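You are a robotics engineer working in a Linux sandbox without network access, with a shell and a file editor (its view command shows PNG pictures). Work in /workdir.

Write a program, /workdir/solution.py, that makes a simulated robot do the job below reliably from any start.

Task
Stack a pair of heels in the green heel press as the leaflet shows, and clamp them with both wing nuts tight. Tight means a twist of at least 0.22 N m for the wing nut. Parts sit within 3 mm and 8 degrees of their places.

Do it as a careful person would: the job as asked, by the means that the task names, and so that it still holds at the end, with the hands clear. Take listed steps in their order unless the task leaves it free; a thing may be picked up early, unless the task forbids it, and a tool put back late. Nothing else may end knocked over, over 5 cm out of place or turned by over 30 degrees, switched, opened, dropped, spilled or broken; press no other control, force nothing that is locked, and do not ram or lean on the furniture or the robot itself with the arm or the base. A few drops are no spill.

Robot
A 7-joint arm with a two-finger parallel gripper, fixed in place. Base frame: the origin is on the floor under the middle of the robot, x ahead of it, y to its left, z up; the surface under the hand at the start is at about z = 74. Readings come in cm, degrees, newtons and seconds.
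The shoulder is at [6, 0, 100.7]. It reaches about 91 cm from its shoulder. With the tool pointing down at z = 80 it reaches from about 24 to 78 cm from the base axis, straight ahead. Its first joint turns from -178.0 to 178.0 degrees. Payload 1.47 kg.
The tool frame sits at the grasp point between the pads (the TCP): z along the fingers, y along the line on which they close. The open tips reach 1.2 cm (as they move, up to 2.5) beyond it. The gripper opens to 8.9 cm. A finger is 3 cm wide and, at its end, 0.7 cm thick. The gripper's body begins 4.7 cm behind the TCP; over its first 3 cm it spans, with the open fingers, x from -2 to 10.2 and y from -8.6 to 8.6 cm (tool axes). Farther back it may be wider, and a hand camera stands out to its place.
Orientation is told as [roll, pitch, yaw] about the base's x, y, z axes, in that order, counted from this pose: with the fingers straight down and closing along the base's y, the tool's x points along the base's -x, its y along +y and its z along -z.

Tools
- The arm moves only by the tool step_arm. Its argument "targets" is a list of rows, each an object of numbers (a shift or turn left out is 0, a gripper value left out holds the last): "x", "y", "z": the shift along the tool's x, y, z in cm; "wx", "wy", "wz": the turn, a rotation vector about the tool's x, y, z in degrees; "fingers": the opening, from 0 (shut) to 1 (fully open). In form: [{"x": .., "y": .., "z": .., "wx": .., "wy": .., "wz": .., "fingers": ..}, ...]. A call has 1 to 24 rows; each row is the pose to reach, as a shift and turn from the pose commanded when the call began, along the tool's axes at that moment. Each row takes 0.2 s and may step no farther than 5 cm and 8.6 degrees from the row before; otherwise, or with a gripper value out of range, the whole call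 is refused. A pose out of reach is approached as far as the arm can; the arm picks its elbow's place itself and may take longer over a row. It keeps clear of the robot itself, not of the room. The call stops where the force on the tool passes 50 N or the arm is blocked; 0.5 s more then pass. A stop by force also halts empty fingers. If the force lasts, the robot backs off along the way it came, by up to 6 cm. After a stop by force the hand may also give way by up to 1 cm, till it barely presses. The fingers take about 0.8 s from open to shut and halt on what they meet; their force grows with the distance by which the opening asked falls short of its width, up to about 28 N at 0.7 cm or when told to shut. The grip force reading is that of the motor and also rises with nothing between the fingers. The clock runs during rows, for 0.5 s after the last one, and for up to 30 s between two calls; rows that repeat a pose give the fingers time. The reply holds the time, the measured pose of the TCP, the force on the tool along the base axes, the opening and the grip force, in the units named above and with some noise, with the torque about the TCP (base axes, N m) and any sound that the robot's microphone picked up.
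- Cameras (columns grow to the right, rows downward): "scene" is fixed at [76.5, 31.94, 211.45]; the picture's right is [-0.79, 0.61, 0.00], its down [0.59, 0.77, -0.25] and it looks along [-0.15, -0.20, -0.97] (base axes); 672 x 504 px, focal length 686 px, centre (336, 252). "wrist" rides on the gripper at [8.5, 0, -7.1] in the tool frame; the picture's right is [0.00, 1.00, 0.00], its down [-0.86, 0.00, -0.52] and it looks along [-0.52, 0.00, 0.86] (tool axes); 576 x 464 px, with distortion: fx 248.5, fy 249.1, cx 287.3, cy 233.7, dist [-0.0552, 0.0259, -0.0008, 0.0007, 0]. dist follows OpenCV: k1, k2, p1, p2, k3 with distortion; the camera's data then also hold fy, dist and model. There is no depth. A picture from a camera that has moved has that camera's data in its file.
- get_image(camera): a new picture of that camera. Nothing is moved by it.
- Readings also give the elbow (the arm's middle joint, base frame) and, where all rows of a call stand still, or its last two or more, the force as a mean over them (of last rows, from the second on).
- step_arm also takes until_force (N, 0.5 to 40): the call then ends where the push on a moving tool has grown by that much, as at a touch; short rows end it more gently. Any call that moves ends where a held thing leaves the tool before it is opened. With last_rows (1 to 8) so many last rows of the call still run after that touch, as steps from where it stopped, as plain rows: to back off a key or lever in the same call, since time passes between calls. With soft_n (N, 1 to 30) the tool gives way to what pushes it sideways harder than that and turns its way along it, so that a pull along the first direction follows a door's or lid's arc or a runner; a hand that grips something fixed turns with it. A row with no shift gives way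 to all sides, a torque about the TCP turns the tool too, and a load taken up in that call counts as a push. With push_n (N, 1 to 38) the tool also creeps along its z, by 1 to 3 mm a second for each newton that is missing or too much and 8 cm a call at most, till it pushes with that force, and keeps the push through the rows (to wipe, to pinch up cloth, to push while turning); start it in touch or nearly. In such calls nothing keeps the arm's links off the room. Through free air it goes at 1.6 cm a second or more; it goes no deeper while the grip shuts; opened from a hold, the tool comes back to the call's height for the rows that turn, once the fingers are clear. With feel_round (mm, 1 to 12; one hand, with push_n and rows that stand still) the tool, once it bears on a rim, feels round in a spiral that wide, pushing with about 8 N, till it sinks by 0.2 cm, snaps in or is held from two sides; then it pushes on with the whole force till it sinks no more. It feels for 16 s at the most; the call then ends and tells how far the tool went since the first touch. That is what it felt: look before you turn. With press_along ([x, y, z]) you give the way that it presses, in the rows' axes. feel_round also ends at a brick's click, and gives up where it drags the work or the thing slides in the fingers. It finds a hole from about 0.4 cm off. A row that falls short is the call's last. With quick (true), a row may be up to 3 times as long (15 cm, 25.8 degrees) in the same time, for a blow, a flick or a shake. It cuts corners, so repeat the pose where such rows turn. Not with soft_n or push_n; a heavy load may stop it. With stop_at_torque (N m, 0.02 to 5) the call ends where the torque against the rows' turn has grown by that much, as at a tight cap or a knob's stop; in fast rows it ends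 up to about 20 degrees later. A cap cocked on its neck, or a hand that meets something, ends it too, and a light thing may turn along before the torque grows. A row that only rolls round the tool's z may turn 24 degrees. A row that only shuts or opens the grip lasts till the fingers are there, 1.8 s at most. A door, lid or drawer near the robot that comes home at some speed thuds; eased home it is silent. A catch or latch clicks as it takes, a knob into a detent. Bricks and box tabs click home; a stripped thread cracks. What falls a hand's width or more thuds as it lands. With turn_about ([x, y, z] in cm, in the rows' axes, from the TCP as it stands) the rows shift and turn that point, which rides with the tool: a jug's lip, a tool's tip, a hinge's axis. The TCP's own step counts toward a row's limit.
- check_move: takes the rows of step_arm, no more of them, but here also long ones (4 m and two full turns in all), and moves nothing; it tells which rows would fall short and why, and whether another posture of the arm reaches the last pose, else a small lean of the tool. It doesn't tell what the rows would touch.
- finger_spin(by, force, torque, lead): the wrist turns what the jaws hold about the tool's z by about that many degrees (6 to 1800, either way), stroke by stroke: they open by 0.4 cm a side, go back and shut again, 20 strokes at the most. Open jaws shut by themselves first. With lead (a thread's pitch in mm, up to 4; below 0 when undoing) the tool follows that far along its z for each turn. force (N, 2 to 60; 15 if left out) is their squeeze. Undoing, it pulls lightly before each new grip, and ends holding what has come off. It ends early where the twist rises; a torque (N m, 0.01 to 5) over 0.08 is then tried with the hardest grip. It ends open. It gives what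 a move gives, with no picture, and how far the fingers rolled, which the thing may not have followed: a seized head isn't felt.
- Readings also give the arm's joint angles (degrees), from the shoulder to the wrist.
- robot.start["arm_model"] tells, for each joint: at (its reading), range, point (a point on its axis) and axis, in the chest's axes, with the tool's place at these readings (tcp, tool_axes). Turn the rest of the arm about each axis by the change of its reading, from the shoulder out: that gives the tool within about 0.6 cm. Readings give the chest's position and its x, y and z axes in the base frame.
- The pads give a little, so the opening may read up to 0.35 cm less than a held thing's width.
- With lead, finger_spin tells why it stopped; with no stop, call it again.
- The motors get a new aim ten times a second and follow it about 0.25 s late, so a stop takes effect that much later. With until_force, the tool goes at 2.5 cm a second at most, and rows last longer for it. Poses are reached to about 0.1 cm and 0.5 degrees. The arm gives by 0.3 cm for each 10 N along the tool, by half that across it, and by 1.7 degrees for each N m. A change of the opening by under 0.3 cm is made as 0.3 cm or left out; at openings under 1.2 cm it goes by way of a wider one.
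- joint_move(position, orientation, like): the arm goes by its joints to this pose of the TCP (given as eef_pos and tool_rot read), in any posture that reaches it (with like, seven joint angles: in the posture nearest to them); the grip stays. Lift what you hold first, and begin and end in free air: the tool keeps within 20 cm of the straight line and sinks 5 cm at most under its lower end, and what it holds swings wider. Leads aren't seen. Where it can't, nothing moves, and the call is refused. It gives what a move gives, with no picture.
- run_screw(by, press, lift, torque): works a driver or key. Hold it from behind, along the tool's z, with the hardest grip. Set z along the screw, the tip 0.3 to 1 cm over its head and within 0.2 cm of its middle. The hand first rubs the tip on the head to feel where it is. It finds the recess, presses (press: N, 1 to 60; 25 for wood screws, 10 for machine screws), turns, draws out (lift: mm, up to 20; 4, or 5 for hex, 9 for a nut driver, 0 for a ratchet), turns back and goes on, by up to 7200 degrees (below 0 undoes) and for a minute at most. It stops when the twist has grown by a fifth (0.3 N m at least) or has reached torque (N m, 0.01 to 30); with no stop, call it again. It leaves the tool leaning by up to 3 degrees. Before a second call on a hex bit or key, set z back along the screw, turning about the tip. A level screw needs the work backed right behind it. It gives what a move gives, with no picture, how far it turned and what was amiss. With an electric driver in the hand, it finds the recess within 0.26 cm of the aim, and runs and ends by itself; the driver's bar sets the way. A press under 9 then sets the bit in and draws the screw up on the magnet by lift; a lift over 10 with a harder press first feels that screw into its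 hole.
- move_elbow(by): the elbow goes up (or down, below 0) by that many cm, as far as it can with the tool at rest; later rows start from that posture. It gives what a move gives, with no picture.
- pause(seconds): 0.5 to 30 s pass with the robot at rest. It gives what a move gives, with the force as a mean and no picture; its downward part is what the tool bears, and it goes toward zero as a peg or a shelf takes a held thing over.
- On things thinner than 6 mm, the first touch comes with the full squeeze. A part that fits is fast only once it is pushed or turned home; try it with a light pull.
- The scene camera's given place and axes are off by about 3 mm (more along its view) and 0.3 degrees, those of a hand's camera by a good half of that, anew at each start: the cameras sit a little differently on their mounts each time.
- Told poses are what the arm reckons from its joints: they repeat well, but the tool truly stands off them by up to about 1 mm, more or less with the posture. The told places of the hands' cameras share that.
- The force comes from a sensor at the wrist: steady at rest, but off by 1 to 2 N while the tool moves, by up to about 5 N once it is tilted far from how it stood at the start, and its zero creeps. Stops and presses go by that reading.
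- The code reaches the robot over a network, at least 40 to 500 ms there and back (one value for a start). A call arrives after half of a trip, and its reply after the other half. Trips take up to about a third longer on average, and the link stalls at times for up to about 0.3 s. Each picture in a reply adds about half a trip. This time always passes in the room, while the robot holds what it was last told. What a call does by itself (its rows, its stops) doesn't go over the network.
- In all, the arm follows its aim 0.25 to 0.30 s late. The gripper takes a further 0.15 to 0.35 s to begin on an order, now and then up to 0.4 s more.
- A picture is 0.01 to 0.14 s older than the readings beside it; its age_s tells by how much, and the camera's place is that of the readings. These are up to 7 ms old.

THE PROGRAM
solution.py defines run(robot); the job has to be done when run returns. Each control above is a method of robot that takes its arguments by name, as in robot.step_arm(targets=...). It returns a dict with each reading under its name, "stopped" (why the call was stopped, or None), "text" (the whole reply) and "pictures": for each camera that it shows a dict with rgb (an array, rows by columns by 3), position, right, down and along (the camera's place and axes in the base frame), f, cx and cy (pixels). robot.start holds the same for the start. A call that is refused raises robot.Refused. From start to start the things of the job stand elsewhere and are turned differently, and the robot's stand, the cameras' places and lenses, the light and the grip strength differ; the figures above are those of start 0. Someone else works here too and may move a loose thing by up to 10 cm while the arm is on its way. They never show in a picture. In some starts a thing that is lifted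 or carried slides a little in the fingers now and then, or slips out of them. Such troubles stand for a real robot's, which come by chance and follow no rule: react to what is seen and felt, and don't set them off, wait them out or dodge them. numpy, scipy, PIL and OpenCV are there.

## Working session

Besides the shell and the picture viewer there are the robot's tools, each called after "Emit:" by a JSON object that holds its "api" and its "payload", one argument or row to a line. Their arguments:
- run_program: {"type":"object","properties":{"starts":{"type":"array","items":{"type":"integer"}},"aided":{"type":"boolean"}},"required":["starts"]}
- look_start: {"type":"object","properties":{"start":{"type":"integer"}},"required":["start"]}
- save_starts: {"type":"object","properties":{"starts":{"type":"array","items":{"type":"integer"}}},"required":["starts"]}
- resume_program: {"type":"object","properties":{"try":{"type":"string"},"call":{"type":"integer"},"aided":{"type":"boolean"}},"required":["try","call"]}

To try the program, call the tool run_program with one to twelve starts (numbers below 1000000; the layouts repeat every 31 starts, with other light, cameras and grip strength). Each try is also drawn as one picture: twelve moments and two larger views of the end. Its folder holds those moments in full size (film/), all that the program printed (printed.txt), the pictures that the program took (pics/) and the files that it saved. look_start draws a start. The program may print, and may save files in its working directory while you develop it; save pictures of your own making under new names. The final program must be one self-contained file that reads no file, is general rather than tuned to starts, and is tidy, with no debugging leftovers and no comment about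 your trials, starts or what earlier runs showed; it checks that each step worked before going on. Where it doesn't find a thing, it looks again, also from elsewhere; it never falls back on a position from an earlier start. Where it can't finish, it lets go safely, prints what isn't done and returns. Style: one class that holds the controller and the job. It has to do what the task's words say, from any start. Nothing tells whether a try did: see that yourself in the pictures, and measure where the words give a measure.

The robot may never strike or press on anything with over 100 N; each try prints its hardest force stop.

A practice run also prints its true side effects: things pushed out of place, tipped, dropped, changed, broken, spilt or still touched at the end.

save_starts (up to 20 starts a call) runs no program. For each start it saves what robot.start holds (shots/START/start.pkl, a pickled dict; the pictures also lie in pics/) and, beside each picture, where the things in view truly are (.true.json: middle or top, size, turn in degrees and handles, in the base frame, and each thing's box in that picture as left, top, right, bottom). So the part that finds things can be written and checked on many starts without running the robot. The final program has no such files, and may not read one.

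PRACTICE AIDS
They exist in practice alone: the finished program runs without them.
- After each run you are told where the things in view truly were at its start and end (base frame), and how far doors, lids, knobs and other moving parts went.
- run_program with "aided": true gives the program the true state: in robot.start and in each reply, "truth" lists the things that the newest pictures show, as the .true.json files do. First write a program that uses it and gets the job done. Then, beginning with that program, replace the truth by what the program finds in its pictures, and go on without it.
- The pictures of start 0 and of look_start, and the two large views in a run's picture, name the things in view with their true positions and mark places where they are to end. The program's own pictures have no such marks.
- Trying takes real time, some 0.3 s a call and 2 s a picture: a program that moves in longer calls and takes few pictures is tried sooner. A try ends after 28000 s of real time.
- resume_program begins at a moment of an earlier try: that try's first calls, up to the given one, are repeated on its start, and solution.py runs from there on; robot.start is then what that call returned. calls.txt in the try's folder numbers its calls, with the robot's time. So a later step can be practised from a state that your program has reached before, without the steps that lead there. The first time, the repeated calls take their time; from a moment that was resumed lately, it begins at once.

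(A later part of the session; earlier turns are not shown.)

```bash
cd /workdir && ls && wc -l src/*.py && cat mk.sh && cat src/f_job.py
```

```text
base.py
cam.py
cont.sh
dbg
dv.py
ed.py
lg.sh
lib.py
mk.sh
mont.py
nl.sh
p1.py
pics
runs
shots
solution.py
src
start0
t1.py
t10.py
t11.py
t12.py
t13.py
t14.py
t15.py
t16.py
t17.py
t18.py
t19.py
t2.py
t20.py
t21.py
t22.py
t23.py
t24.py
t25.py
t3.py
t4.py
t5.py
t6.py
t7.py
t8.py
t9.py
v
   283 src/a_geometry.py
   120 src/b_models.py
   262 src/c_vision.py
   400 src/d_finding.py
   204 src/e_grasps.py
   937 src/f_job.py
  2206 total
#!/bin/bash
# usage: mk.sh [extra files]  -> solution.py
cd /workdir; cat src/[a-z]_*.py "$@" > solution.py; cat src/[a-z]_*.py > lib.py
# -------------------------------------------------------------------------------- job

MAP_CELL, MAP_HALF = 0.5, 100
SURVEY_PLACES = ((17, 8), (17, -15), (-17, -15), (-17, 8))
FARTHER_PLACES = ((0, 9), (0, -14), (-27, 20), (27, 20), (28, -5), (-32, -3), (0, -30),
                  (-26, -28), (24, -28))
Mishap = RuntimeError  # raised by a step that did not work


class HeelPressJob:
    """The controller of the arm and the job that it does."""

    def __init__(self, robot):
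        self.robot = robot
        self.mount, self.chance = np.eye(4), np.random.default_rng(0)
        self.press = self.rack = self.held = None
        self.leaflets, self.loose, self.stacked = [], [], []
        self.bad_grasps, self.trail, self.falls, self.clamped = [], [], {}, False
        self.bare = np.zeros((int(2 * MAP_HALF / MAP_CELL) + 1,) * 2, np.int8)
        self.clutter = self.bare < 0
        self.note(robot.start)

    # ---- controller

    def note(self, reply):
        """Take over the readings of a reply; tell why its call was stopped, if it was."""
        axes = Rotation.from_euler("xyz", reply["tool_rot"], degrees=True).as_matrix()
        self.tool = frame(axes, reply["eef_pos"]) @ TOOL_DOWN
        self.joints = np.array(reply["joint angles"], float)
        self.opening = reply["grip_width"]
        self.force = np.array(reply["wrist_force"], float)
        self.torque = np.array(reply["wrist_torque"], float)
        if self.held is not None and (self.opening < self.held.width * 0.6 - 0.2
                                      or "left the tool" in (reply["stopped"] or "")):
            lost, self.held = self.held, None
            self.set_fingers(lost.width + 0.5)
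            self.lose(unseen(lost.kind, self.tool @ lost.grip),
                      f"the {lost.kind} slipped out of the fingers")
        return reply["stopped"]

    def run_rows(self, steps, opening=None, **options):
        """Go through shifts and turns, given in the tool's own axes, in one call."""
        rows = [dict(zip(("x", "y", "z", "wx", "wy", "wz"), map(float, step))) for step in steps]
        if opening is not None:
            for row in rows:
                row["fingers"] = float(np.clip(opening / FULL_OPENING, 0, 1))
        try:
            return self.note(self.robot.step_arm(targets=rows, **options))
        except self.robot.Refused as refusal:
            raise Mishap(f"a move was refused ({refusal})") from None

    def glide(self, goal, step=2.0, **options):
        """Move straight to a tool pose; tell why it stopped short, if it did."""
        while True:
            way = untwist(inverse(self.tool) @ goal)
            count = int(max(np.linalg.norm(way[:3]) / step, np.linalg.norm(way[3:]) / 7)) + 1
            shares = np.minimum(np.arange(1, min(count + 1, 24) + 1) / count, 1)
            stopped = self.run_rows(shares[:, None] * way, **options)
            if stopped or count <= 24:
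                return stopped

    def lower(self, height, step, force):
        """Bring the tool straight down to a height; tell whether it met something first."""
        return bool(self.glide(raised(self.tool, height - self.tool[2, 3]), step,
                               until_force=force))

    def rise(self, height):
        self.glide(raised(self.tool, height), 1.5)

    def set_fingers(self, opening):
        self.run_rows(np.zeros((1, 6)), opening)

    def move_joints(self, joints):
        """Go straight to a posture by the joints; tell whether the robot agreed to it."""
        path = tool_path(self.joints, joints)
        swing = np.linalg.norm(path - np.linspace(path[0], path[-1], 9), axis=1).max()
        if swing > 14 or path[:, 2].min() < min(path[0, 2], path[-1, 2]) - 3:
            return self.move_joints((self.joints + joints) / 2) and self.move_joints(joints)
        goal = forward(joints)
        angles = Rotation.from_matrix((goal @ TOOL_DOWN)[:3, :3]).as_euler("xyz", degrees=True)
        try:
            reply = self.robot.joint_move(position=goal[:3, 3].tolist(),
                                          orientation=angles.tolist(), like=joints.tolist())
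        except self.robot.Refused:
            return False
        if self.note(reply):
            raise Mishap("the arm was stopped on its way")
        return True

    def obstacles(self, without=()):
        """All that is known to stand on the bench, and the robot's own column."""
        solids = [solid(prism(circle(SHOULDER[:2], 7.5), BENCH_Z, SHOULDER[2] + 5))]
        if self.press is None:
            return bundle([solid(prism(rectangle(200, 200), BENCH_Z, BENCH_Z + 28))])
        solids += solids_of(PRESS, self.press)
        if self.rack is not None:
            solids += solids_of(RACK, self.rack)
        for card in self.leaflets:
            solids += solids_of(LEAFLET, card)
            solids.append(solid(carry(card, box((-150, 150), (20, 90), (0, 100)))))
        for part in self.loose + self.stacked:
            if not any(part is other for other in without):
                solids += solids_of(part.kind, part.pose)
        return bundle(solids)

    def clearance(self, joints, obstacles):
        """The least gap round the arm, the fingers and what they hold, in a posture."""
        points = finger_probes(self.opening)
        if self.held is not None:
            points = np.r_[points, carry(self.held.grip, MODELS[self.held.kind].skin)]
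        points = carry(forward(joints), points)
        return min(gaps(points, obstacles).min(), points[:, 2].min() - BENCH_Z,
                   arm_gap(joints, obstacles) + 0.5)

    def route(self, goal, detour):
        """Postures that lead to a goal posture clear of everything, or None."""
        obstacles = self.obstacles()
        ends = [self.clearance(joints, obstacles) for joints in (self.joints, goal)]

        def clear(first, last, margin):
            count = int(abs(last - first).max() / 2.5) + 3
            return all(self.clearance(joints, obstacles) > margin
                       for joints in np.linspace(first, last, count)[1:-1])

        def ways_up(joints, margin):
            tool = forward(joints)
            inward = unit((SHOULDER - tool[:3, 3]) * (1, 1, 0))
            ways = [(0, [])]
            for height, pull in product((4, 8, 14, 22, 30), (0, 0.4)):
                via = posture(shift(*(height * (UP + pull * inward))) @ tool, joints)
                if (via is not None and abs(via - joints).max() < 70 and ways[-1][0] < height
                        and clear(joints, via, min(margin - 0.3, 1.5))):
                    ways.append((height, [via]))
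            return ways

        if not detour and min(ends) > 1 and clear(self.joints, goal, min(min(ends) - 0.1, 2.0)):
            return [goal]
        outs, backs = ways_up(self.joints, ends[0]), ways_up(goal, ends[1])
        for (_, out), (_, back) in sorted(product(outs, backs), key=lambda p: p[0][0] + p[1][0]):
            if not detour and clear(([self.joints] + out)[-1], (back + [goal])[0], 1.8):
                return out + back + [goal]
        routes = []
        for spread in np.linspace(5, 45, 150):
            out, back = (ways[self.chance.integers(len(ways))][1] for ways in (outs, backs))
            first, last = ([self.joints] + out)[-1], (back + [goal])[0]
            via = (first + (last - first) * self.chance.random(7)
                   + self.chance.normal(0, spread, 7) * (1, 0.6, 0.3, 0.6, 0.3, 0.3, 0))
            via = via.clip(*JOINT_RANGE.T)
            if (len(routes) < 8 and self.clearance(via, obstacles) > 5
                    and clear(first, via, 1.8) and clear(via, last, 1.8)):
                routes.append(out + [via] + back + [goal])
        return min(routes, key=lambda route: path_length([self.joints] + route), default=None)

    def travel(self, goal):
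        """Go to a posture by a clear route; tell whether that could be done.

        Where there is none, the arm first goes back along the way it last came.
        """
        refused = False
        for _ in range(0 if goal is None else 7):
            route = self.route(goal, refused)
            if route is not None:
                self.trail = [self.joints] + route[:-1]
                if all(self.move_joints(joints) for joints in route):
                    return True
                refused, self.trail = True, []
            elif not (self.trail and self.can_retrace() and self.move_joints(self.trail.pop())):
                break
        return False

    def can_retrace(self):
        obstacles = self.obstacles()
        return all(self.clearance(joints, obstacles) > 0.5
                   for joints in np.linspace(self.joints, self.trail[-1], 30)[5:])

    # ---- looking

    def picture(self):
        reply = self.robot.get_image(camera="wrist")
        return make_view(reply["pictures"]["wrist"], self.mount, self.tool, self.opening)

    def scene_picture(self):
        return make_view(self.robot.get_image(camera="scene")["pictures"]["scene"])

    def aim_camera(self, target, distance, yaws=range(0, 360, 30), leans=(31, 15, 45, 0)):
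        """Bring the wrist camera to look at a point; tell whether that could be done."""
        obstacles, options = self.obstacles(), []
        for yaw, lean in product(yaws, leans):
            tool = hand(yaw, lean)
            tool[:3, 3] = target - carry(tool, CAMERA_AT + distance * CAMERA_LOOK)
            joints = posture(tool)
            if joints is not None and self.clearance(joints, obstacles) > 2.5:
                options.append((strain(joints) + 0.3 * abs(joints - self.joints).max()
                                + 3 * abs(lean - leans[0]), joints))
        options.sort(key=lambda option: option[0])
        return any(self.travel(joints) for _, joints in options[:5])

    def find_press(self):
        """Find the press and the leaflets; then calibrate the wrist camera on the press."""
        views = [make_view(self.robot.start["pictures"]["scene"]),
                 make_view(self.robot.start["pictures"]["wrist"], None, self.tool, self.opening)]
        elsewhere = [(45, 0), (35, -35), (35, 35), (0, -45), (0, 45)]
        while self.press is None:
            for guess in [pose for view in views for _, pose in spot_press(view)][:4]:
                if self.aim_camera(guess[:3, 3], 46):
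                    views = [self.scene_picture(), self.picture()]
                    self.press = confirm_press(views[1], guess)
                if self.press is not None:
                    break
            else:
                if not elsewhere:
                    raise Mishap("the heel press was not found")
                self.aim_camera(np.r_[elsewhere.pop(0), BENCH_Z], 50)
                views = [self.scene_picture(), self.picture()]
        self.leaflets = spot_leaflets(views, self.press)
        plate, close = carry(self.press, (0, 0, PLATE_TOP)), []
        for yaw in heading(self.press) + np.array([0, 90, 180, 270]):
            if self.aim_camera(plate, 20, (yaw - 20, yaw, yaw + 20), (15, 0, 31)):
                close.append(self.picture())
        self.press = fit(views[1:] + close, PRESS, self.press, (0.5, 0.5, 0.15, 0, 0, 1),
                         reaches=(7, 5, 4, 3, 2.5, 2, 2),
                         mount_spread=(0.2, 0.2, 0.25, 0.2, 0.2, 0.2))
        self.mount = inverse(views[1].told) @ views[1].eye
        for view in views[1:] + close:
            self.observe(view)

    def observe(self, view=None):
        """Bring what is known of the loose parts up to date with a wrist picture."""
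        view = view or self.picture()
        centre = on_level(view, view.centre, BENCH_Z)
        half = min(view.eye[2, 3] - BENCH_Z + 6, 34)
        covered = [(LEAFLET, card) for card in self.leaflets] + [(PRESS, self.press)]
        covered += [(part.kind, part.pose)
                    for part in self.stacked + [part for part in self.loose if part.fallen]]
        if self.held is not None:
            covered.append((self.held.kind, self.tool @ self.held.grip))
        for kind, pose in covered:
            hide_thing(view, kind, pose)
        rest = copy(view)
        for kind, bottoms in ((CAUL, (0, RACK_TOP)), (BAR, (RACK_TOP, 0))):
            if self.needed(kind):
                self.merge(view, [kind], spot_bars(view, kind, centre, half,
                                                   BENCH_Z + np.array(bottoms)))
        for part in self.parts(CAUL) + self.parts(BAR):
            hide_thing(rest, part.kind, part.pose)
        kinds = [kind for kind in LAYERS if self.needed(kind)]
        if kinds:
            self.merge(rest, kinds, spot_layers(rest, centre, half, BENCH_Z))
        self.merge(rest, [NUT], spot_nuts(rest, centre, half, BENCH_Z))
        self.find_rack(rest)
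        self.map_bench(copy(rest), centre, half)

    def parts(self, kind):
        return [part for part in self.loose if part.kind == kind]

    def needed(self, kind):
        """How many parts of a kind should still be lying about."""
        taken = self.stacked + [self.held] * (self.held is not None)
        return WANTED[kind] - sum(part.kind == kind for part in taken)

    def merge(self, view, kinds, found):
        """Update the loose parts of some kinds with their sightings in one picture."""
        for kind in kinds:
            fresh = [part for part in found if part.kind == kind]
            for old in self.parts(kind):
                agree, seen = support(view, kind, old.pose)
                new = next((part for part in fresh if apart(part.pose, old.pose) < 2), None)
                if new is not None:
                    fresh = [part for part in fresh if part is not new]
                    vars(old).update(vars(better_of(old, new)))
                elif seen > 0.7 and agree < 0.3 and not lingers(view, old):
                    self.forget(old)
            for new in fresh:
                known = self.parts(kind)
                if len(known) >= self.needed(kind) > 0:
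                    old = min(known, key=lambda part: apart(part.pose, new.pose))
                    if new.trust < min(old.trust, 0.7):
                        continue
                    self.forget(old)
                self.loose.append(new)

    def forget(self, part):
        self.loose = [other for other in self.loose if other is not part]

    def find_rack(self, view):
        """Follow the rest that the bar lies on."""
< truncated lines 343-651 >
...      self.lower(BENCH_Z, 0.4, 4)
        part = unseen(self.held.kind, self.tool @ self.held.grip)
        self.let_go(1.6)
        self.lose(part, f"there was no free place for the {part.kind}")

    def release_at(self, pose, tool):
        if not self.glide(raised(tool, 0.7), 0.5, until_force=4):
            self.lower(tool[2, 3] - 1.0, 0.12, 4)
        kind = self.held.kind
        self.let_go(1.6)
        self.loose.append(unseen(kind, pose))
        self.rise(HOVER)
        self.observe()

    def let_go(self, spare):
        self.held = None
        self.set_fingers(self.opening + spare)

    def move_away(self, part, depth=0):
        """Set a part down elsewhere and look at the place where it lay."""
        place = part.pose[:3, 3].copy()
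        self.take(part, depth)
        self.set_down()
        self.look_at(place, 26)

    def take(self, part, depth=0):
        """Pick up a part, first moving away a neighbour that blocks it."""
        if self.plan_for(part) is None and depth < 2:
            near = sorted((other for other in self.loose if other is not part
                           and apart(other.pose, part.pose) < 17),
                          key=lambda other: apart(other.pose, part.pose) + 20 * (other.kind == BAR))
            for other in near:
                if self.plan_for(part, other) is not None:
                    self.move_away(other, depth + 1)
                    break
        self.pick(part)

    def fetch(self, kind):
        """Take up the part of a kind that is easiest to get."""
        if not self.parts(kind):
            self.search(kind)
        if not self.parts(kind):
            raise Mishap(f"no {kind} was found")
        plans = [(self.plan_for(part), part) for part in self.parts(kind)]
        _, part = min(plans, key=lambda p: p[0].cost - 1e3 * p[1].fallen if p[0] else 1e3)
        if kind == NUT and not part.fallen:
            self.inspect_nut(part)
            if is_rolled(part.pose) and self.press_wings(part):
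                self.inspect_nut(part)
        self.take(part)

    def inspect_nut(self, nut):
        """Look at a nut along its bore, which shows how it lies."""
        yaws = heading(under_nut(nut.pose)) + np.array([90, -90, 60, -60, 120, -120])
        if self.aim_camera(carry(nut.pose, (0, 0, 1.15)), 18, yaws, (0, 12)):
            self.observe()
        if not any(nut is part for part in self.loose):
            raise Mishap("the wing nut is no longer where it was")

    def press_wings(self, nut):
        """Tip both wings of a rolled nut onto the bench; tell whether there was room for it."""
        obstacles = self.obstacles((nut,))
        for yaw in (-90, 90):
            tool = pinch(under_nut(nut.pose) @ shift(y=-0.65 - PAD_HALF), yaw, 0, 0, 2.7, 0.3, 0).tool
            joints = working_posture(tool, obstacles)
            if joints is None or finger_gap(tool, 2.7, obstacles) < 0.3:
                continue
            if self.travel(posture(raised(tool, HOVER), joints)):
                self.glide(raised(tool, 2.5), opening=2.7)
                self.glide(tool, 0.12, until_force=4)
                self.rise(HOVER)
                nut.views, nut.trust = [], 0.1
                return True
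        return False

    # ---- mounting

    def line_up(self, seat, height):
        """Hold the part level above its seat, as it is seen to sit in the fingers now."""
        for _ in range(3):
            self.glide(raised(seat, height) @ inverse(self.held.grip))
            if self.check_grip() < 0.15:
                break

    def feel_for_hole(self):
        """Press the held part down gently and slide it round until it sinks."""
        self.run_rows(np.zeros((3, 6)), push_n=6, feel_round=3,
                      press_along=(-self.tool[2, :3]).tolist())

    def shuffle_down(self):
        """Press the gripped bar down and work it to and fro: it can hang on a stud's shoulder."""
        across = 0.35 * np.sin(np.radians(np.arange(24) * 30))
        for along in (0, 0.15, -0.3):
            ways = level(np.c_[np.full(24, along), across], 0) @ turn(Z, heading(self.press))[:3, :3].T
            self.run_rows(np.c_[ways @ self.tool[:3, :3], 0 * ways], push_n=8,
                          press_along=(-self.tool[2, :3]).tolist())

    def thread_on(self, seat):
        """Bring the held part down over its pins or studs; tell whether it is home."""
        kind = self.held.kind
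        entry = entry_height(kind, seat.pose, self.press)
        above = raised(seat.pose, entry + 2) @ inverse(self.held.grip)
        if not self.travel(posture(above, seat.joints)):
            return False
        for offset in SEARCH_OFFSETS[:3 if kind in LAYERS else None]:
            self.line_up(seat.pose, entry + 0.8)
            if not self.held.final:
                return False
            tool = shift(*offset) @ seat.pose @ inverse(self.held.grip)
            self.glide(raised(tool, entry + 0.35))
            if not self.glide(raised(tool, entry - 0.7), 0.08, until_force=3):
                break
            if kind in LAYERS:
                self.feel_for_hole()
                if self.tool[2, 3] < tool[2, 3] + entry - 0.6:
                    break
            self.rise(1.0)
        else:
            return False
        nearly = tool[2, 3] + seat.drop + 0.4
        if self.tool[2, 3] > nearly and not self.lower(nearly, 0.35, 14):
            self.lower(nearly - 1.0, 0.1, 9)
        return self.tool[2, 3] < nearly

    def stack(self, kind):
        """One go at getting a flat part onto the press."""
        self.fetch(kind)
        seat = self.best_seat(kind, self.held.grip, self.opening, self.obstacles())
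        if not (self.held.final and seat is not None and self.thread_on(seat)):
            return self.put_aside()
        self.let_go(1.3)
        self.stacked.append(SimpleNamespace(kind=kind, pose=seat.pose))
        self.rise(HOVER)
        view = self.picture()
        pose = fit([view], kind, seat.pose, (0.1, 0.1, 0.3, 0, 0, 2))
        if support(view, kind, pose)[0] < 0.4 or colour_gap(face_tones(view, kind, pose), kind) > 4:
            self.lose(self.stacked.pop(), f"the {kind} is not on the press")

    def wrist_roll(self):
        return (bearing(self.tool) - heading(self.tool) + 180) % 360 - 180

    def roll_wrist(self, roll, step, **options):
        """Turn the hand about its own axis to a roll; tell why it stopped short, if it did."""
        angle = roll - self.wrist_roll()
        count = int(abs(angle) / step) + 1
        for calls in np.array_split(np.ones(count), count // 24 + 1):
            steps = np.cumsum(calls)[:, None] * (0, 0, 0, 0, 0, angle / count)
            stopped = self.run_rows(steps, **options)
            if stopped:
                break
        return stopped

    def go_over_stud(self, stud, roll):
        joints = posture(on_stud(stud, 0, 5.5))
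        if joints is None or not self.travel(np.r_[joints[:6], joints[6] + roll]):
            raise Mishap("a stud cannot be reached")

    def screw_on(self):
        """One go at getting a wing nut onto the thread of a free stud."""
        self.fetch(NUT)
        if not (self.held.final and self.held.width < 2 and self.catch_thread()):
            self.put_aside()

    def catch_thread(self):
        """Set the held nut on a stud, turn it and pull at it; tell whether it stays there."""
        stud = min(self.seats(NUT), key=lambda seat: apart(seat, self.tool))
        self.go_over_stud(stud, -155)
        seat = shift(*stud[:3, 3]) @ turn(Z, heading(self.tool @ self.held.grip))
        self.line_up(seat, 0.8)
        if not self.held.final or self.held.grip[2, 2] > -0.98:
            return False
        tool = seat @ inverse(self.held.grip)
        self.glide(raised(tool, 0.4))
        self.lower(tool[2, 3] - 0.8, 0.08, 3)
        self.feel_for_hole()
        if not 0.15 < tool[2, 3] - self.tool[2, 3] < 0.8:
            return False
        self.roll_wrist(100, 8, push_n=6, turn_about=self.held.grip[:3, 3].tolist())
        height = self.tool[2, 3]
        self.glide(raised(self.tool, 1.0), 0.08, until_force=10)
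        if self.tool[2, 3] > height + 0.35:
            return False
        gap = STUD_TOP - BAR_TOP - LEAD_IN - THREAD_PITCH * 255 / 360
        self.stacked.append(SimpleNamespace(kind=NUT, stud=stud, pose=raised(stud, -0.8), gap=gap,
                                            roll=self.wrist_roll() - WING_PLAY, snags=0))
        self.let_go(ROUND_THE_WINGS - self.opening)
        self.rise(HOVER)
        return True

    def grip_hub(self, nut):
        """Wind the wrist back and grip a nut on its stud; give the torque read before gripping."""
        roll = (nut.roll + 120) % 180 - 120
        tool = on_stud(nut.stud, roll)
        if apart(self.tool, tool) < 1 and self.tool[2, 3] < tool[2, 3] + 1:
            self.roll_wrist(roll, 23)
        else:
            self.clear_press()
            self.set_fingers(ROUND_THE_WINGS)
            self.go_over_stud(nut.stud, roll)
            if self.glide(raised(tool, 0.3), 0.5, until_force=5):
                raise Mishap("the fingers met something beside a stud")
        self.glide(tool)
        zero = self.torque[2]
        self.set_fingers(0)
        if abs(self.opening - 2 * HUB_RADIUS) > 0.6:
            self.set_fingers(ROUND_THE_WINGS)
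            nut.roll += 70
            raise Mishap("the fingers did not close on the hub of a wing nut")
        return zero

    def wind(self, end, torque, zero, step):
        """Roll the wrist on to `end`, slowly where it goes hard; tell whether it met the torque."""
        stopped = False
        for _ in range(30):
            if self.wrist_roll() > (150 if stopped else end - 2):
                break
            load = self.torque[2] - zero
            if stopped or load > FREE_RUNNING - 0.02:
                if self.roll_wrist(self.wrist_roll() + 16, 0.7,
                                   stop_at_torque=max(torque - load, 0.03)):
                    return True
                stopped = False
            else:
                stopped = self.roll_wrist(min(self.wrist_roll() + 23 * step, end), step,
                                          stop_at_torque=FREE_RUNNING)
        return False

    def stroke(self, nut, torque, angle):
        """Turn a nut by up to an angle; tell whether it came tight.

        `gap` counts down its way to the bar. A nut that sticks before it is there is eased off.
        """
        zero = self.grip_hub(nut)
        start = self.wrist_roll()
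        if nut.gap > SEATED:
            torque = TIGHT + 0.06 * nut.snags
        tight = self.wind(min(start + angle + WING_PLAY, 110), torque, zero,
                          12 if nut.gap > 0.1 else 2.5)
        nut.roll = self.wrist_roll() - WING_PLAY
        if tight and nut.snags < 6 and nut.gap - THREAD_PITCH * (nut.roll - start) / 360 > SEATED:
            self.roll_wrist(max(nut.roll - 70, -155), 7)
            nut.roll, nut.snags, tight = self.wrist_roll() + WING_PLAY, nut.snags + 1, False
        nut.gap -= THREAD_PITCH * (nut.roll - start) / 360
        self.set_fingers(ROUND_THE_WINGS)
        return tight

    def reseat_bar(self):
        bar = next(part for part in self.stacked if part.kind == BAR)
        for yaw, along in product((0, 180), (0, -2, 2)):
            tool = pinch(bar.pose @ shift(along), yaw, 0, 0, MODELS[BAR].width, 0.3, 0).tool
            joints = working_posture(tool, self.obstacles())
            if joints is not None and self.travel(posture(raised(tool, HOVER), joints)):
                self.glide(raised(tool, 3), opening=3.2)
                if not self.glide(tool, 0.4, until_force=4):
                    self.set_fingers(0)
                    self.shuffle_down()
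                    self.set_fingers(3.2)
                return self.rise(HOVER)

    def clamp(self):
        """Run both nuts down to just above the bar, then tighten them by turns."""
        nuts = [part for part in self.stacked[::-1] if part.kind == NUT]
        for nut in nuts:
            for _ in range(24):
                angle = (nut.gap - 0.05) / THREAD_PITCH * 360
                if angle < 15 or self.stroke(nut, TIGHT, angle):
                    break
        for torque in (SNUG, TIGHT, TIGHT):
            for _ in range(14):
                nuts.reverse()
                if all([self.stroke(nut, torque, 60) for nut in nuts]):
                    break
            else:
                raise Mishap("the wing nuts did not come tight")
        self.clamped = True

    def put_aside(self):
        if self.held is not None:
            self.clear_press()
            self.set_down()

    def clear_press(self):
        """Rise until fingers and part are above the pins and studs, if they are among them."""
        if apart(self.tool, self.press) < 16:
            lowest = self.tool[2, 3] - 3
            self.rise(max(self.press[2, 3] + STUD_TOP + 1.5 - lowest, 0.5))

    # ---- the whole job

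    def persist(self, step, done, aim, goes=36):
        """Repeat a step until its aim is reached, backing off and looking after each mishap."""
        troubled = False
        for goes_left in range(goes, -1, -1):
            try:
                if troubled:
                    self.recover()
                troubled = False
                if done():
                    return
                if goes_left:
                    step()
            except Mishap as mishap:
                print(f"Trying again: {mishap}.")
                troubled = True
        raise Mishap(f"could not {aim}")

    def recover(self):
        """Back off, empty the hand and find out where a part that fell is lying now."""
        self.rise(5)
        self.put_aside()
        self.observe()
        while self.falls:
            kind, place = self.falls.popitem()
            self.hunt(kind, place)
            if not self.all_known(kind):
                self.hunt(kind, place)

    def work(self):
        self.find_press()
        self.survey()
        for kind in LAYERS:
            self.persist(lambda: self.search(kind), lambda: self.all_known(kind),
                         f"find each {kind}", 3)
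        for kind in WANTED:
            self.persist(self.screw_on if kind == NUT else lambda: self.stack(kind),
                         lambda: not self.needed(kind), f"put each {kind} in place")
        self.persist(self.clamp, lambda: self.clamped, "tighten the wing nuts")

    def run(self):
        try:
            self.work()
        except Mishap as mishap:
            left = [kind for kind in WANTED
                    if sum(part.kind == kind for part in self.stacked) < WANTED[kind]]
            print(f"Stopped: {mishap}. Not in place: {', '.join(left) or 'nothing'}. "
                  "The heels are not clamped.")
        for step in (self.put_aside, lambda: self.rise(15)):
            with suppress(Mishap):
                step()


def run(robot):
    HeelPressJob(robot).run()
```

```bash
cd /workdir && sed -n 286,605p src/f_job.py
```

```text
        """Follow the rest that the bar lies on."""
        guesses = [] if self.rack is None else [self.rack]
        for bar in self.parts(BAR):
            under = shift(*bar.pose[:2, 3], BENCH_Z) @ turn(Z, heading(bar.pose))
            guesses += sorted((under @ shift(y=side * RACK_AHEAD) for side in (-1, 1)),
                              key=lambda pose: apart(pose, self.press))
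        if self.rack is None and guesses:
            self.rack = guesses[0]
        rated = []
        for guess in guesses:
            pose = fit([view], RACK, guess, (0.3, 0.3, 0, 0, 0, 1.5))
            agree, seen = support(view, RACK, pose)
            if agree > 0.55 and seen > 0.3:
                rated.append((agree * seen, pose))
        if rated:
            self.rack = max(rated, key=lambda entry: entry[0])[1]

    def map_bench(self, view, centre, half):
        """Mark where a picture shows bare bench (1) and where something unknown (-1)."""
        for part in self.loose:
            hide_thing(view, part.kind, part.pose, 0.5)
        if self.rack is not None:
            hide_thing(view, RACK, self.rack, 0.5)
        middle = np.round(centre[:2] / MAP_CELL) * MAP_CELL
        tones, seen, points = plan_view(view, np.r_[middle, BENCH_Z], half, MAP_CELL)
        bare = looks_bare(tones, seen)
        seen &= (abs(points[..., :2]) < MAP_HALF).all(2)
        self.bare[self.map_cells(points[seen])] = np.where(bare[seen], 1, -1)
        bench = cv2.morphologyEx((self.bare > 0).astype(np.uint8), cv2.MORPH_OPEN, np.ones((7, 7)))
        if bench.any():
            cv2.fillConvexPoly(bench, cv2.convexHull(cv2.findNonZero(bench)), 1)
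        self.clutter = (cv2.erode(bench, np.ones((3, 3))) > 0) & (self.bare < 0)

    @staticmethod
    def map_cells(points):
        cells = np.round((points[..., :2].clip(-MAP_HALF, MAP_HALF) + MAP_HALF) / MAP_CELL)
        return cells[..., 1].astype(int), cells[..., 0].astype(int)

    def look_at(self, point, distance=30):
        if self.aim_camera(point, distance):
            self.observe()

    def survey(self):
        for place in SURVEY_PLACES:
            self.look_at(carry(self.press, (*place, 0)), 32)

    def all_known(self, kind):
        return len(self.parts(kind)) >= self.needed(kind)

    def search(self, kind):
        """Look from more places, under the caul and on the press, for the parts of a kind."""
        for caul in [] if self.all_known(kind) else self.parts(CAUL):
            if caul.pose[2, 3] > BENCH_Z + 0.2:
                self.move_away(caul)
        for place in FARTHER_PLACES + SURVEY_PLACES:
            if not self.all_known(kind):
                self.look_at(carry(self.press, (*place, 0)), 26)
        for place in [self.press, self.rack] + self.bad_grasps[-2:]:
            if place is not None and not self.all_known(kind):
                self.hunt(kind, place)

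    def hunt(self, kind, place):
        """Look from all sides for a part that may have fallen anyhow near a place."""
        centre, views = np.r_[place[:2, 3], BENCH_Z + 3], []
        for yaw in bearing(place) + self.chance.uniform(-30, 30) + np.array([-135, -45, 45, 135]):
            if self.aim_camera(centre, 32 if kind in (CAUL, BAR) else 25,
                               (yaw - 25, yaw, yaw + 25), (0, 12, 24)):
                self.set_fingers(FULL_OPENING)
                views.append(self.picture())
                self.observe(copy(views[-1]))
        if len(views) < 2:
            return
        for part in self.parts(kind):
            if apart(part.pose, place) < 14 and not (
                    lies_plainly(kind, part.pose) and borne_out(views, kind, part.pose) > 0.62):
                self.forget(part)
        while not self.all_known(kind):
            pose = spot_fallen(views, kind, centre, self.obstacles(), self.chance)
            if pose is None:
                break
            seats = [seat for seat in self.seats(kind) if kind != NUT and alike(seat, pose, 0.35, 4)]
            if seats:
                self.stacked.append(SimpleNamespace(kind=kind, pose=seats[0]))
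            else:
                self.loose.append(unseen(kind, pose, not lies_plainly(kind, pose)))

    def lose(self, part, why):
        """Break off a step after which a part has to be looked for anew."""
        self.falls[part.kind] = part.pose
        self.forget(part)
        raise Mishap(why)

    # ---- picking up and setting down

    def seats(self, kind):
        """The poses in which the next part of a kind may end."""
        taken = [part.pose for part in self.stacked if part.kind == kind]
        height = PLATE_TOP + LAYER_THICKNESS * (LAYERS.index(kind) if kind in LAYERS else 5)
        if kind in LAYERS:
            seats = [self.press @ shift(x, HEEL_Y, height) for x in (-HEEL_X, HEEL_X)]
        elif kind == NUT:
            seats = [self.press @ shift(x, 0, STUD_TOP) for x in (-STUD_X, STUD_X)]
        else:
            height += MODELS[CAUL].thickness * (kind == BAR)
            seats = [self.press @ shift(z=height) @ turn(Z, yaw) for yaw in (0, 180)]
        return [seat for seat in seats if all(apart(seat, pose) > 2 for pose in taken)]

    def best_seat(self, kind, grip, span, obstacles):
        """The seat that is easiest to reach with a grip, with its posture and cost; or None."""
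        options = []
        for seat in self.seats(kind):
            tool = seat @ inverse(grip)
            joints = working_posture(tool, obstacles, entry_height(kind, seat, self.press) + 2)
            drops = [drop for drop in (0, 0.3, 0.6)
                     if finger_gap(raised(tool, drop + 0.4), span + 1.2, obstacles) > 0.2]
            if joints is not None and drops:
                cost = (0.1 * strain(joints) + 3 * max(0, 2 - arm_gap(joints, obstacles))
                        + 25 * drops[0])
                options.append(SimpleNamespace(pose=seat, joints=joints, drop=drops[0], cost=cost))
        return min(options, key=lambda option: option.cost, default=None)

    def risk(self, joints, opening):
        """A cost for coming low over places where something unknown shows on the bench."""
        fingers = carry(forward(joints), finger_probes(opening))
        balls = arm_balls(joints)
        balls = balls[balls[:, 2] - balls[:, 3] < BENCH_Z + 8]
        rims = balls[:, None, :2] + balls[:, None, 3:] * circle((0, 0), 0.7, 6)
        points = np.r_[fingers[fingers[:, 2] < BENCH_Z + 4.5, :2], rims.reshape(-1, 2)]
        return min(2 * self.clutter[self.map_cells(points)].sum(), 30)

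    def best_grasp(self, kind, pose, grasps, obstacles):
        """The best of some grasps that fits in among the obstacles, or None."""
        if gaps(carry(pose, MODELS[kind].skin) + (0, 0, 0.5), obstacles).min() < -0.5:
            return None
        best = None
        for grasp in sorted(grasps, key=lambda g: g.cost + 40 * (not g.final)):
            cost = grasp.cost + 40 * (not grasp.final)
            if best is not None and cost >= best.cost:
                break
            for spare in (1.5, 1.1, 0.7):
                grasp.opening = min(grasp.span + spare, FULL_OPENING)
                if finger_gap(raised(grasp.tool, 0.3), grasp.opening, obstacles) > 0.2 + spare / 4:
                    break
            gap = min(finger_gap(grasp.tool, grasp.opening, obstacles),
                      finger_gap(grasp.tool, grasp.span, obstacles))
            fits = gap > 0.15 and tip_height(grasp.tool, grasp.span) > -0.2
            joints = working_posture(grasp.tool, obstacles) if fits else None
            if joints is None:
                continue
            cost += (10 * (1.5 - spare) + 25 * max(0, 0.6 - gap) + (strain(joints) / 17) ** 2
                     + self.risk(joints, grasp.opening)
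                     + 50 * sum(alike(grasp.tool, tool) for tool in self.bad_grasps))
            if grasp.final and kind != NUT:
                seat = self.best_seat(kind, inverse(grasp.tool) @ pose, grasp.span, obstacles)
                grasp.final = seat is not None
                cost += seat.cost if grasp.final else 40
            if best is None or cost < best.cost:
                best, grasp.cost, grasp.joints = grasp, cost, joints
        return best

    def plan_for(self, part, *without, bonus=10):
        """The grasp to take a part with, were some other parts not there; or None.

        Grasps that the hand already stands over get a bonus.
        """
        kind, pose, obstacles = part.kind, part.pose, self.obstacles((part,) + without)

        def best(grasps):
            for grasp in grasps:
                if apart(grasp.tool, self.tool) < 2.5:
                    grasp.cost -= bonus * alike(raised(grasp.tool, HOVER), self.tool)
            return self.best_grasp(kind, pose, grasps, obstacles)

        lows = [-0.5, -0.15, TIP_GAP, 0.27] if part.fallen else [TIP_GAP]
        plans = [best([grasp for low in lows for grasp in grasps_for(kind, pose, low)])]
        if (part.fallen or kind not in (CAUL, BAR)) and (plans[0] is None or plans[0].cost > 75):
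            if part.fallen:
                lows = [-0.4, *np.arange(0.27, np.ptp(heights(kind, pose)) - 0.3, 0.9)]
            plans += [best(makeshift_grasps(kind, pose, low)) for low in lows]
        return min(filter(None, plans), key=lambda plan: plan.cost, default=None)

    def pick(self, part):
        """Take up a part, after a last look at it from just above."""
        for looks in range(7):
            grasp = self.plan_for(part, bonus=10 * max(looks, 1))
            if grasp is None:
                self.drag(part)
                self.lose(part, f"there was no room to grip the {part.kind}")
            hover = raised(grasp.tool, HOVER)
            if alike(self.tool, hover):
                return self.close_on(part, grasp)
            if not self.travel(posture(hover, grasp.joints)):
                self.bad_grasps += [grasp.tool] * 2
                continue
            self.observe()
            if not any(part is other for other in self.loose):
                raise Mishap(f"the {part.kind} is no longer where it was")
        self.lose(part, f"the {part.kind} was not made out well enough")

    def drag(self, part):
        """Press on a part with the fingertips and draw it a little way towards more room."""
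        obstacles, skin = self.obstacles((part,)), carry(part.pose, MODELS[part.kind].skin)
        footprint, options = level(skin[:, :2], BENCH_Z - 3), []
        for way, yaw in product(level(circle((0, 0), 1, 16), 0), range(0, 360, 30)):
            tool = pinch(shift(*skin.mean(0)), yaw, 0, 0, 0, 0.3, 0).tool
            if all(finger_gap(shift(*far * way) @ tool, 0, obstacles) > 0.1 for far in range(4)):
                room = sum(gaps(footprint + far * way, obstacles).min() for far in range(1, 4))
                joints = working_posture(tool, obstacles)
                if joints is not None:
                    options.append((room - 0.02 * strain(joints) + self.chance.random(),
                                    way, tool, joints))
        for _, way, tool, joints in sorted(options, key=lambda option: -option[0])[:3]:
            if self.travel(posture(raised(tool, HOVER), joints)):
                self.set_fingers(0)
                self.lower(tool[2, 3] - 1, 0.25, 4)
                steps = np.arange(0, 3.5, 0.25)[:, None] * np.r_[way @ self.tool[:3, :3], 0, 0, 0]
                self.run_rows(steps, push_n=8)
                part.pose = shift(*3 * way) @ part.pose
                return

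    def close_on(self, part, grasp):
        self.glide(raised(grasp.tool, 3.5), opening=grasp.opening)
        self.set_fingers(grasp.opening)
        lowest = tip_height(grasp.tool, grasp.span)
        swing = (tip_reach(grasp.span - 0.2) - tip_reach(self.opening)) * -grasp.tool[2, 2]
        height = grasp.tool[2, 3]
        self.bad_grasps.append(grasp.tool)
        part.views, part.trust = [], 0.1
        blocked = self.glide(raised(grasp.tool, 0.3), 0.4, until_force=4)
        if not blocked and lowest < 0.4:
            if self.lower(height - lowest - swing - 0.5, 0.12, 4):
                height = self.tool[2, 3] + swing + lowest
            blocked = height > grasp.tool[2, 3] + 0.4
        if blocked:
            self.lose(part, f"the fingers met something beside the {part.kind}")
        self.glide(raised(grasp.tool, height - grasp.tool[2, 3]))
        self.set_fingers(0)
        if not (0.25 if part.kind == NUT else grasp.span / 2) < self.opening < grasp.span + 0.8:
            self.set_fingers(grasp.opening + 0.5)
            self.lose(part, f"the fingers missed the {part.kind}")
        self.forget(part)
        self.held = SimpleNamespace(kind=part.kind, width=self.opening, final=grasp.final,
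                                    grip=inverse(grasp.tool) @ part.pose)
        self.rise(4.5)
        self.check_grip()
        self.bad_grasps.pop()

    def check_grip(self):
        """See how the part sits in the fingers; tell how far it has shifted since last seen."""
        held, view = self.held, self.picture()
        pose, agree = fit_in_hand(view, held.kind, self.tool, held.grip)
        if agree < 0.45:
            held.final = False
            return 0.0
        before, held.grip = held.grip, inverse(self.tool) @ pose
        points = MODELS[held.kind].skin
        return np.linalg.norm(carry(held.grip, points) - carry(before, points), axis=1).max()

    def resting_places(self, ways, margin):
        """Tool poses that lay the held part `margin` clear of all else, each with its rest."""
        kind, obstacles = self.held.kind, self.obstacles()
        room = cv2.distanceTransform((self.bare > 0).astype(np.uint8), cv2.DIST_L2, 3) * MAP_CELL
        places = box(np.arange(-70, 80, 2.5), np.arange(-70, 70, 2.5), (BENCH_Z,))
        reach = np.linalg.norm((places - SHOULDER)[:, :2], axis=1)
        keep = (reach > 28) & (reach < 67) & (room[self.map_cells(places)] > 2)
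        places, reach = places[keep], reach[keep]
        effort = (np.linalg.norm((places - self.tool[:3, 3])[:, :2], axis=1) + abs(reach - 48)
                  + 0.5 * np.linalg.norm(places - self.press[:3, 3], axis=1)
                  - 3 * np.minimum(room[self.map_cells(places)], 11))
        options = []
        for (cost, tool, rest), yaw in product(ways, range(0, 360, 15)):
            tool, rest = turn(Z, yaw) @ tool, turn(Z, yaw) @ rest
            points = places[:, None] + carry(rest, MODELS[kind].skin[::3]) * (1, 1, 0)
            costs = effort + cost + 0.05 * np.linalg.norm(untwist(inverse(self.tool) @ tool)[3:])
            options += [(costs[i], places[i], tool, rest)
                        for i in np.nonzero(room[self.map_cells(points)].min(1) > 0.7)[0]]
        for _, place, tool, rest in sorted(options, key=lambda option: option[0]):
            footprint = level((place + carry(rest, MODELS[kind].skin))[:, :2], BENCH_Z - 3)
            if gaps(footprint, obstacles).min() > margin:
                yield shift(*place) @ tool, shift(*place) @ rest

    def ways_down(self, ways, margin, choosy):
        """Ways to set the held part down; if `choosy`, so that it can be taken up properly."""
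        kind, obstacles, checks = self.held.kind, self.obstacles(), 0
        for tool, pose in islice(self.resting_places(ways, margin), 3000):
            if finger_gap(tool, self.opening + 1.6, obstacles) < 0.6:
                continue
            joints = working_posture(tool, obstacles, 4)
            if joints is None or self.risk(joints, self.opening) > 6:
                continue
            if choosy:
                checks += 1
                if checks > 250:
                    return
                grasps = [grasp for grasp in grasps_for(kind, pose) if grasp.final]
                again = strain(joints) < 60 and self.best_grasp(kind, pose, grasps, obstacles)
                if not again or again.cost > 30:
                    continue
            yield tool, pose, posture(raised(tool, 4), joints)

    def set_down(self):
        """Lay the held part on a free place of the bench, or else on whatever is under it."""
        held = self.held.kind, self.held.grip, self.opening
        proper, anyhow = releases(*held), [release_as_held(*held)]
        for wishes in ((proper, 4.0, True), (proper, 1.2, True), (proper, 1.0, False),
                       (anyhow, 1.0, False)):
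            for tool, pose, above in islice(self.ways_down(*wishes), 3):
                if self.travel(above):
                    return self.release_at(pose, tool)
        self.lower(BENCH_Z, 0.4, 4)
        part = unseen(self.held.kind, self.tool @ self.held.grip)
        self.let_go(1.6)
        self.lose(part, f"there was no free place for the {part.kind}")

    def release_at(self, pose, tool):
        if not self.glide(raised(tool, 0.7), 0.5, until_force=4):
            self.lower(tool[2, 3] - 1.0, 0.12, 4)
        kind = self.held.kind
        self.let_go(1.6)
        self.loose.append(unseen(kind, pose))
```

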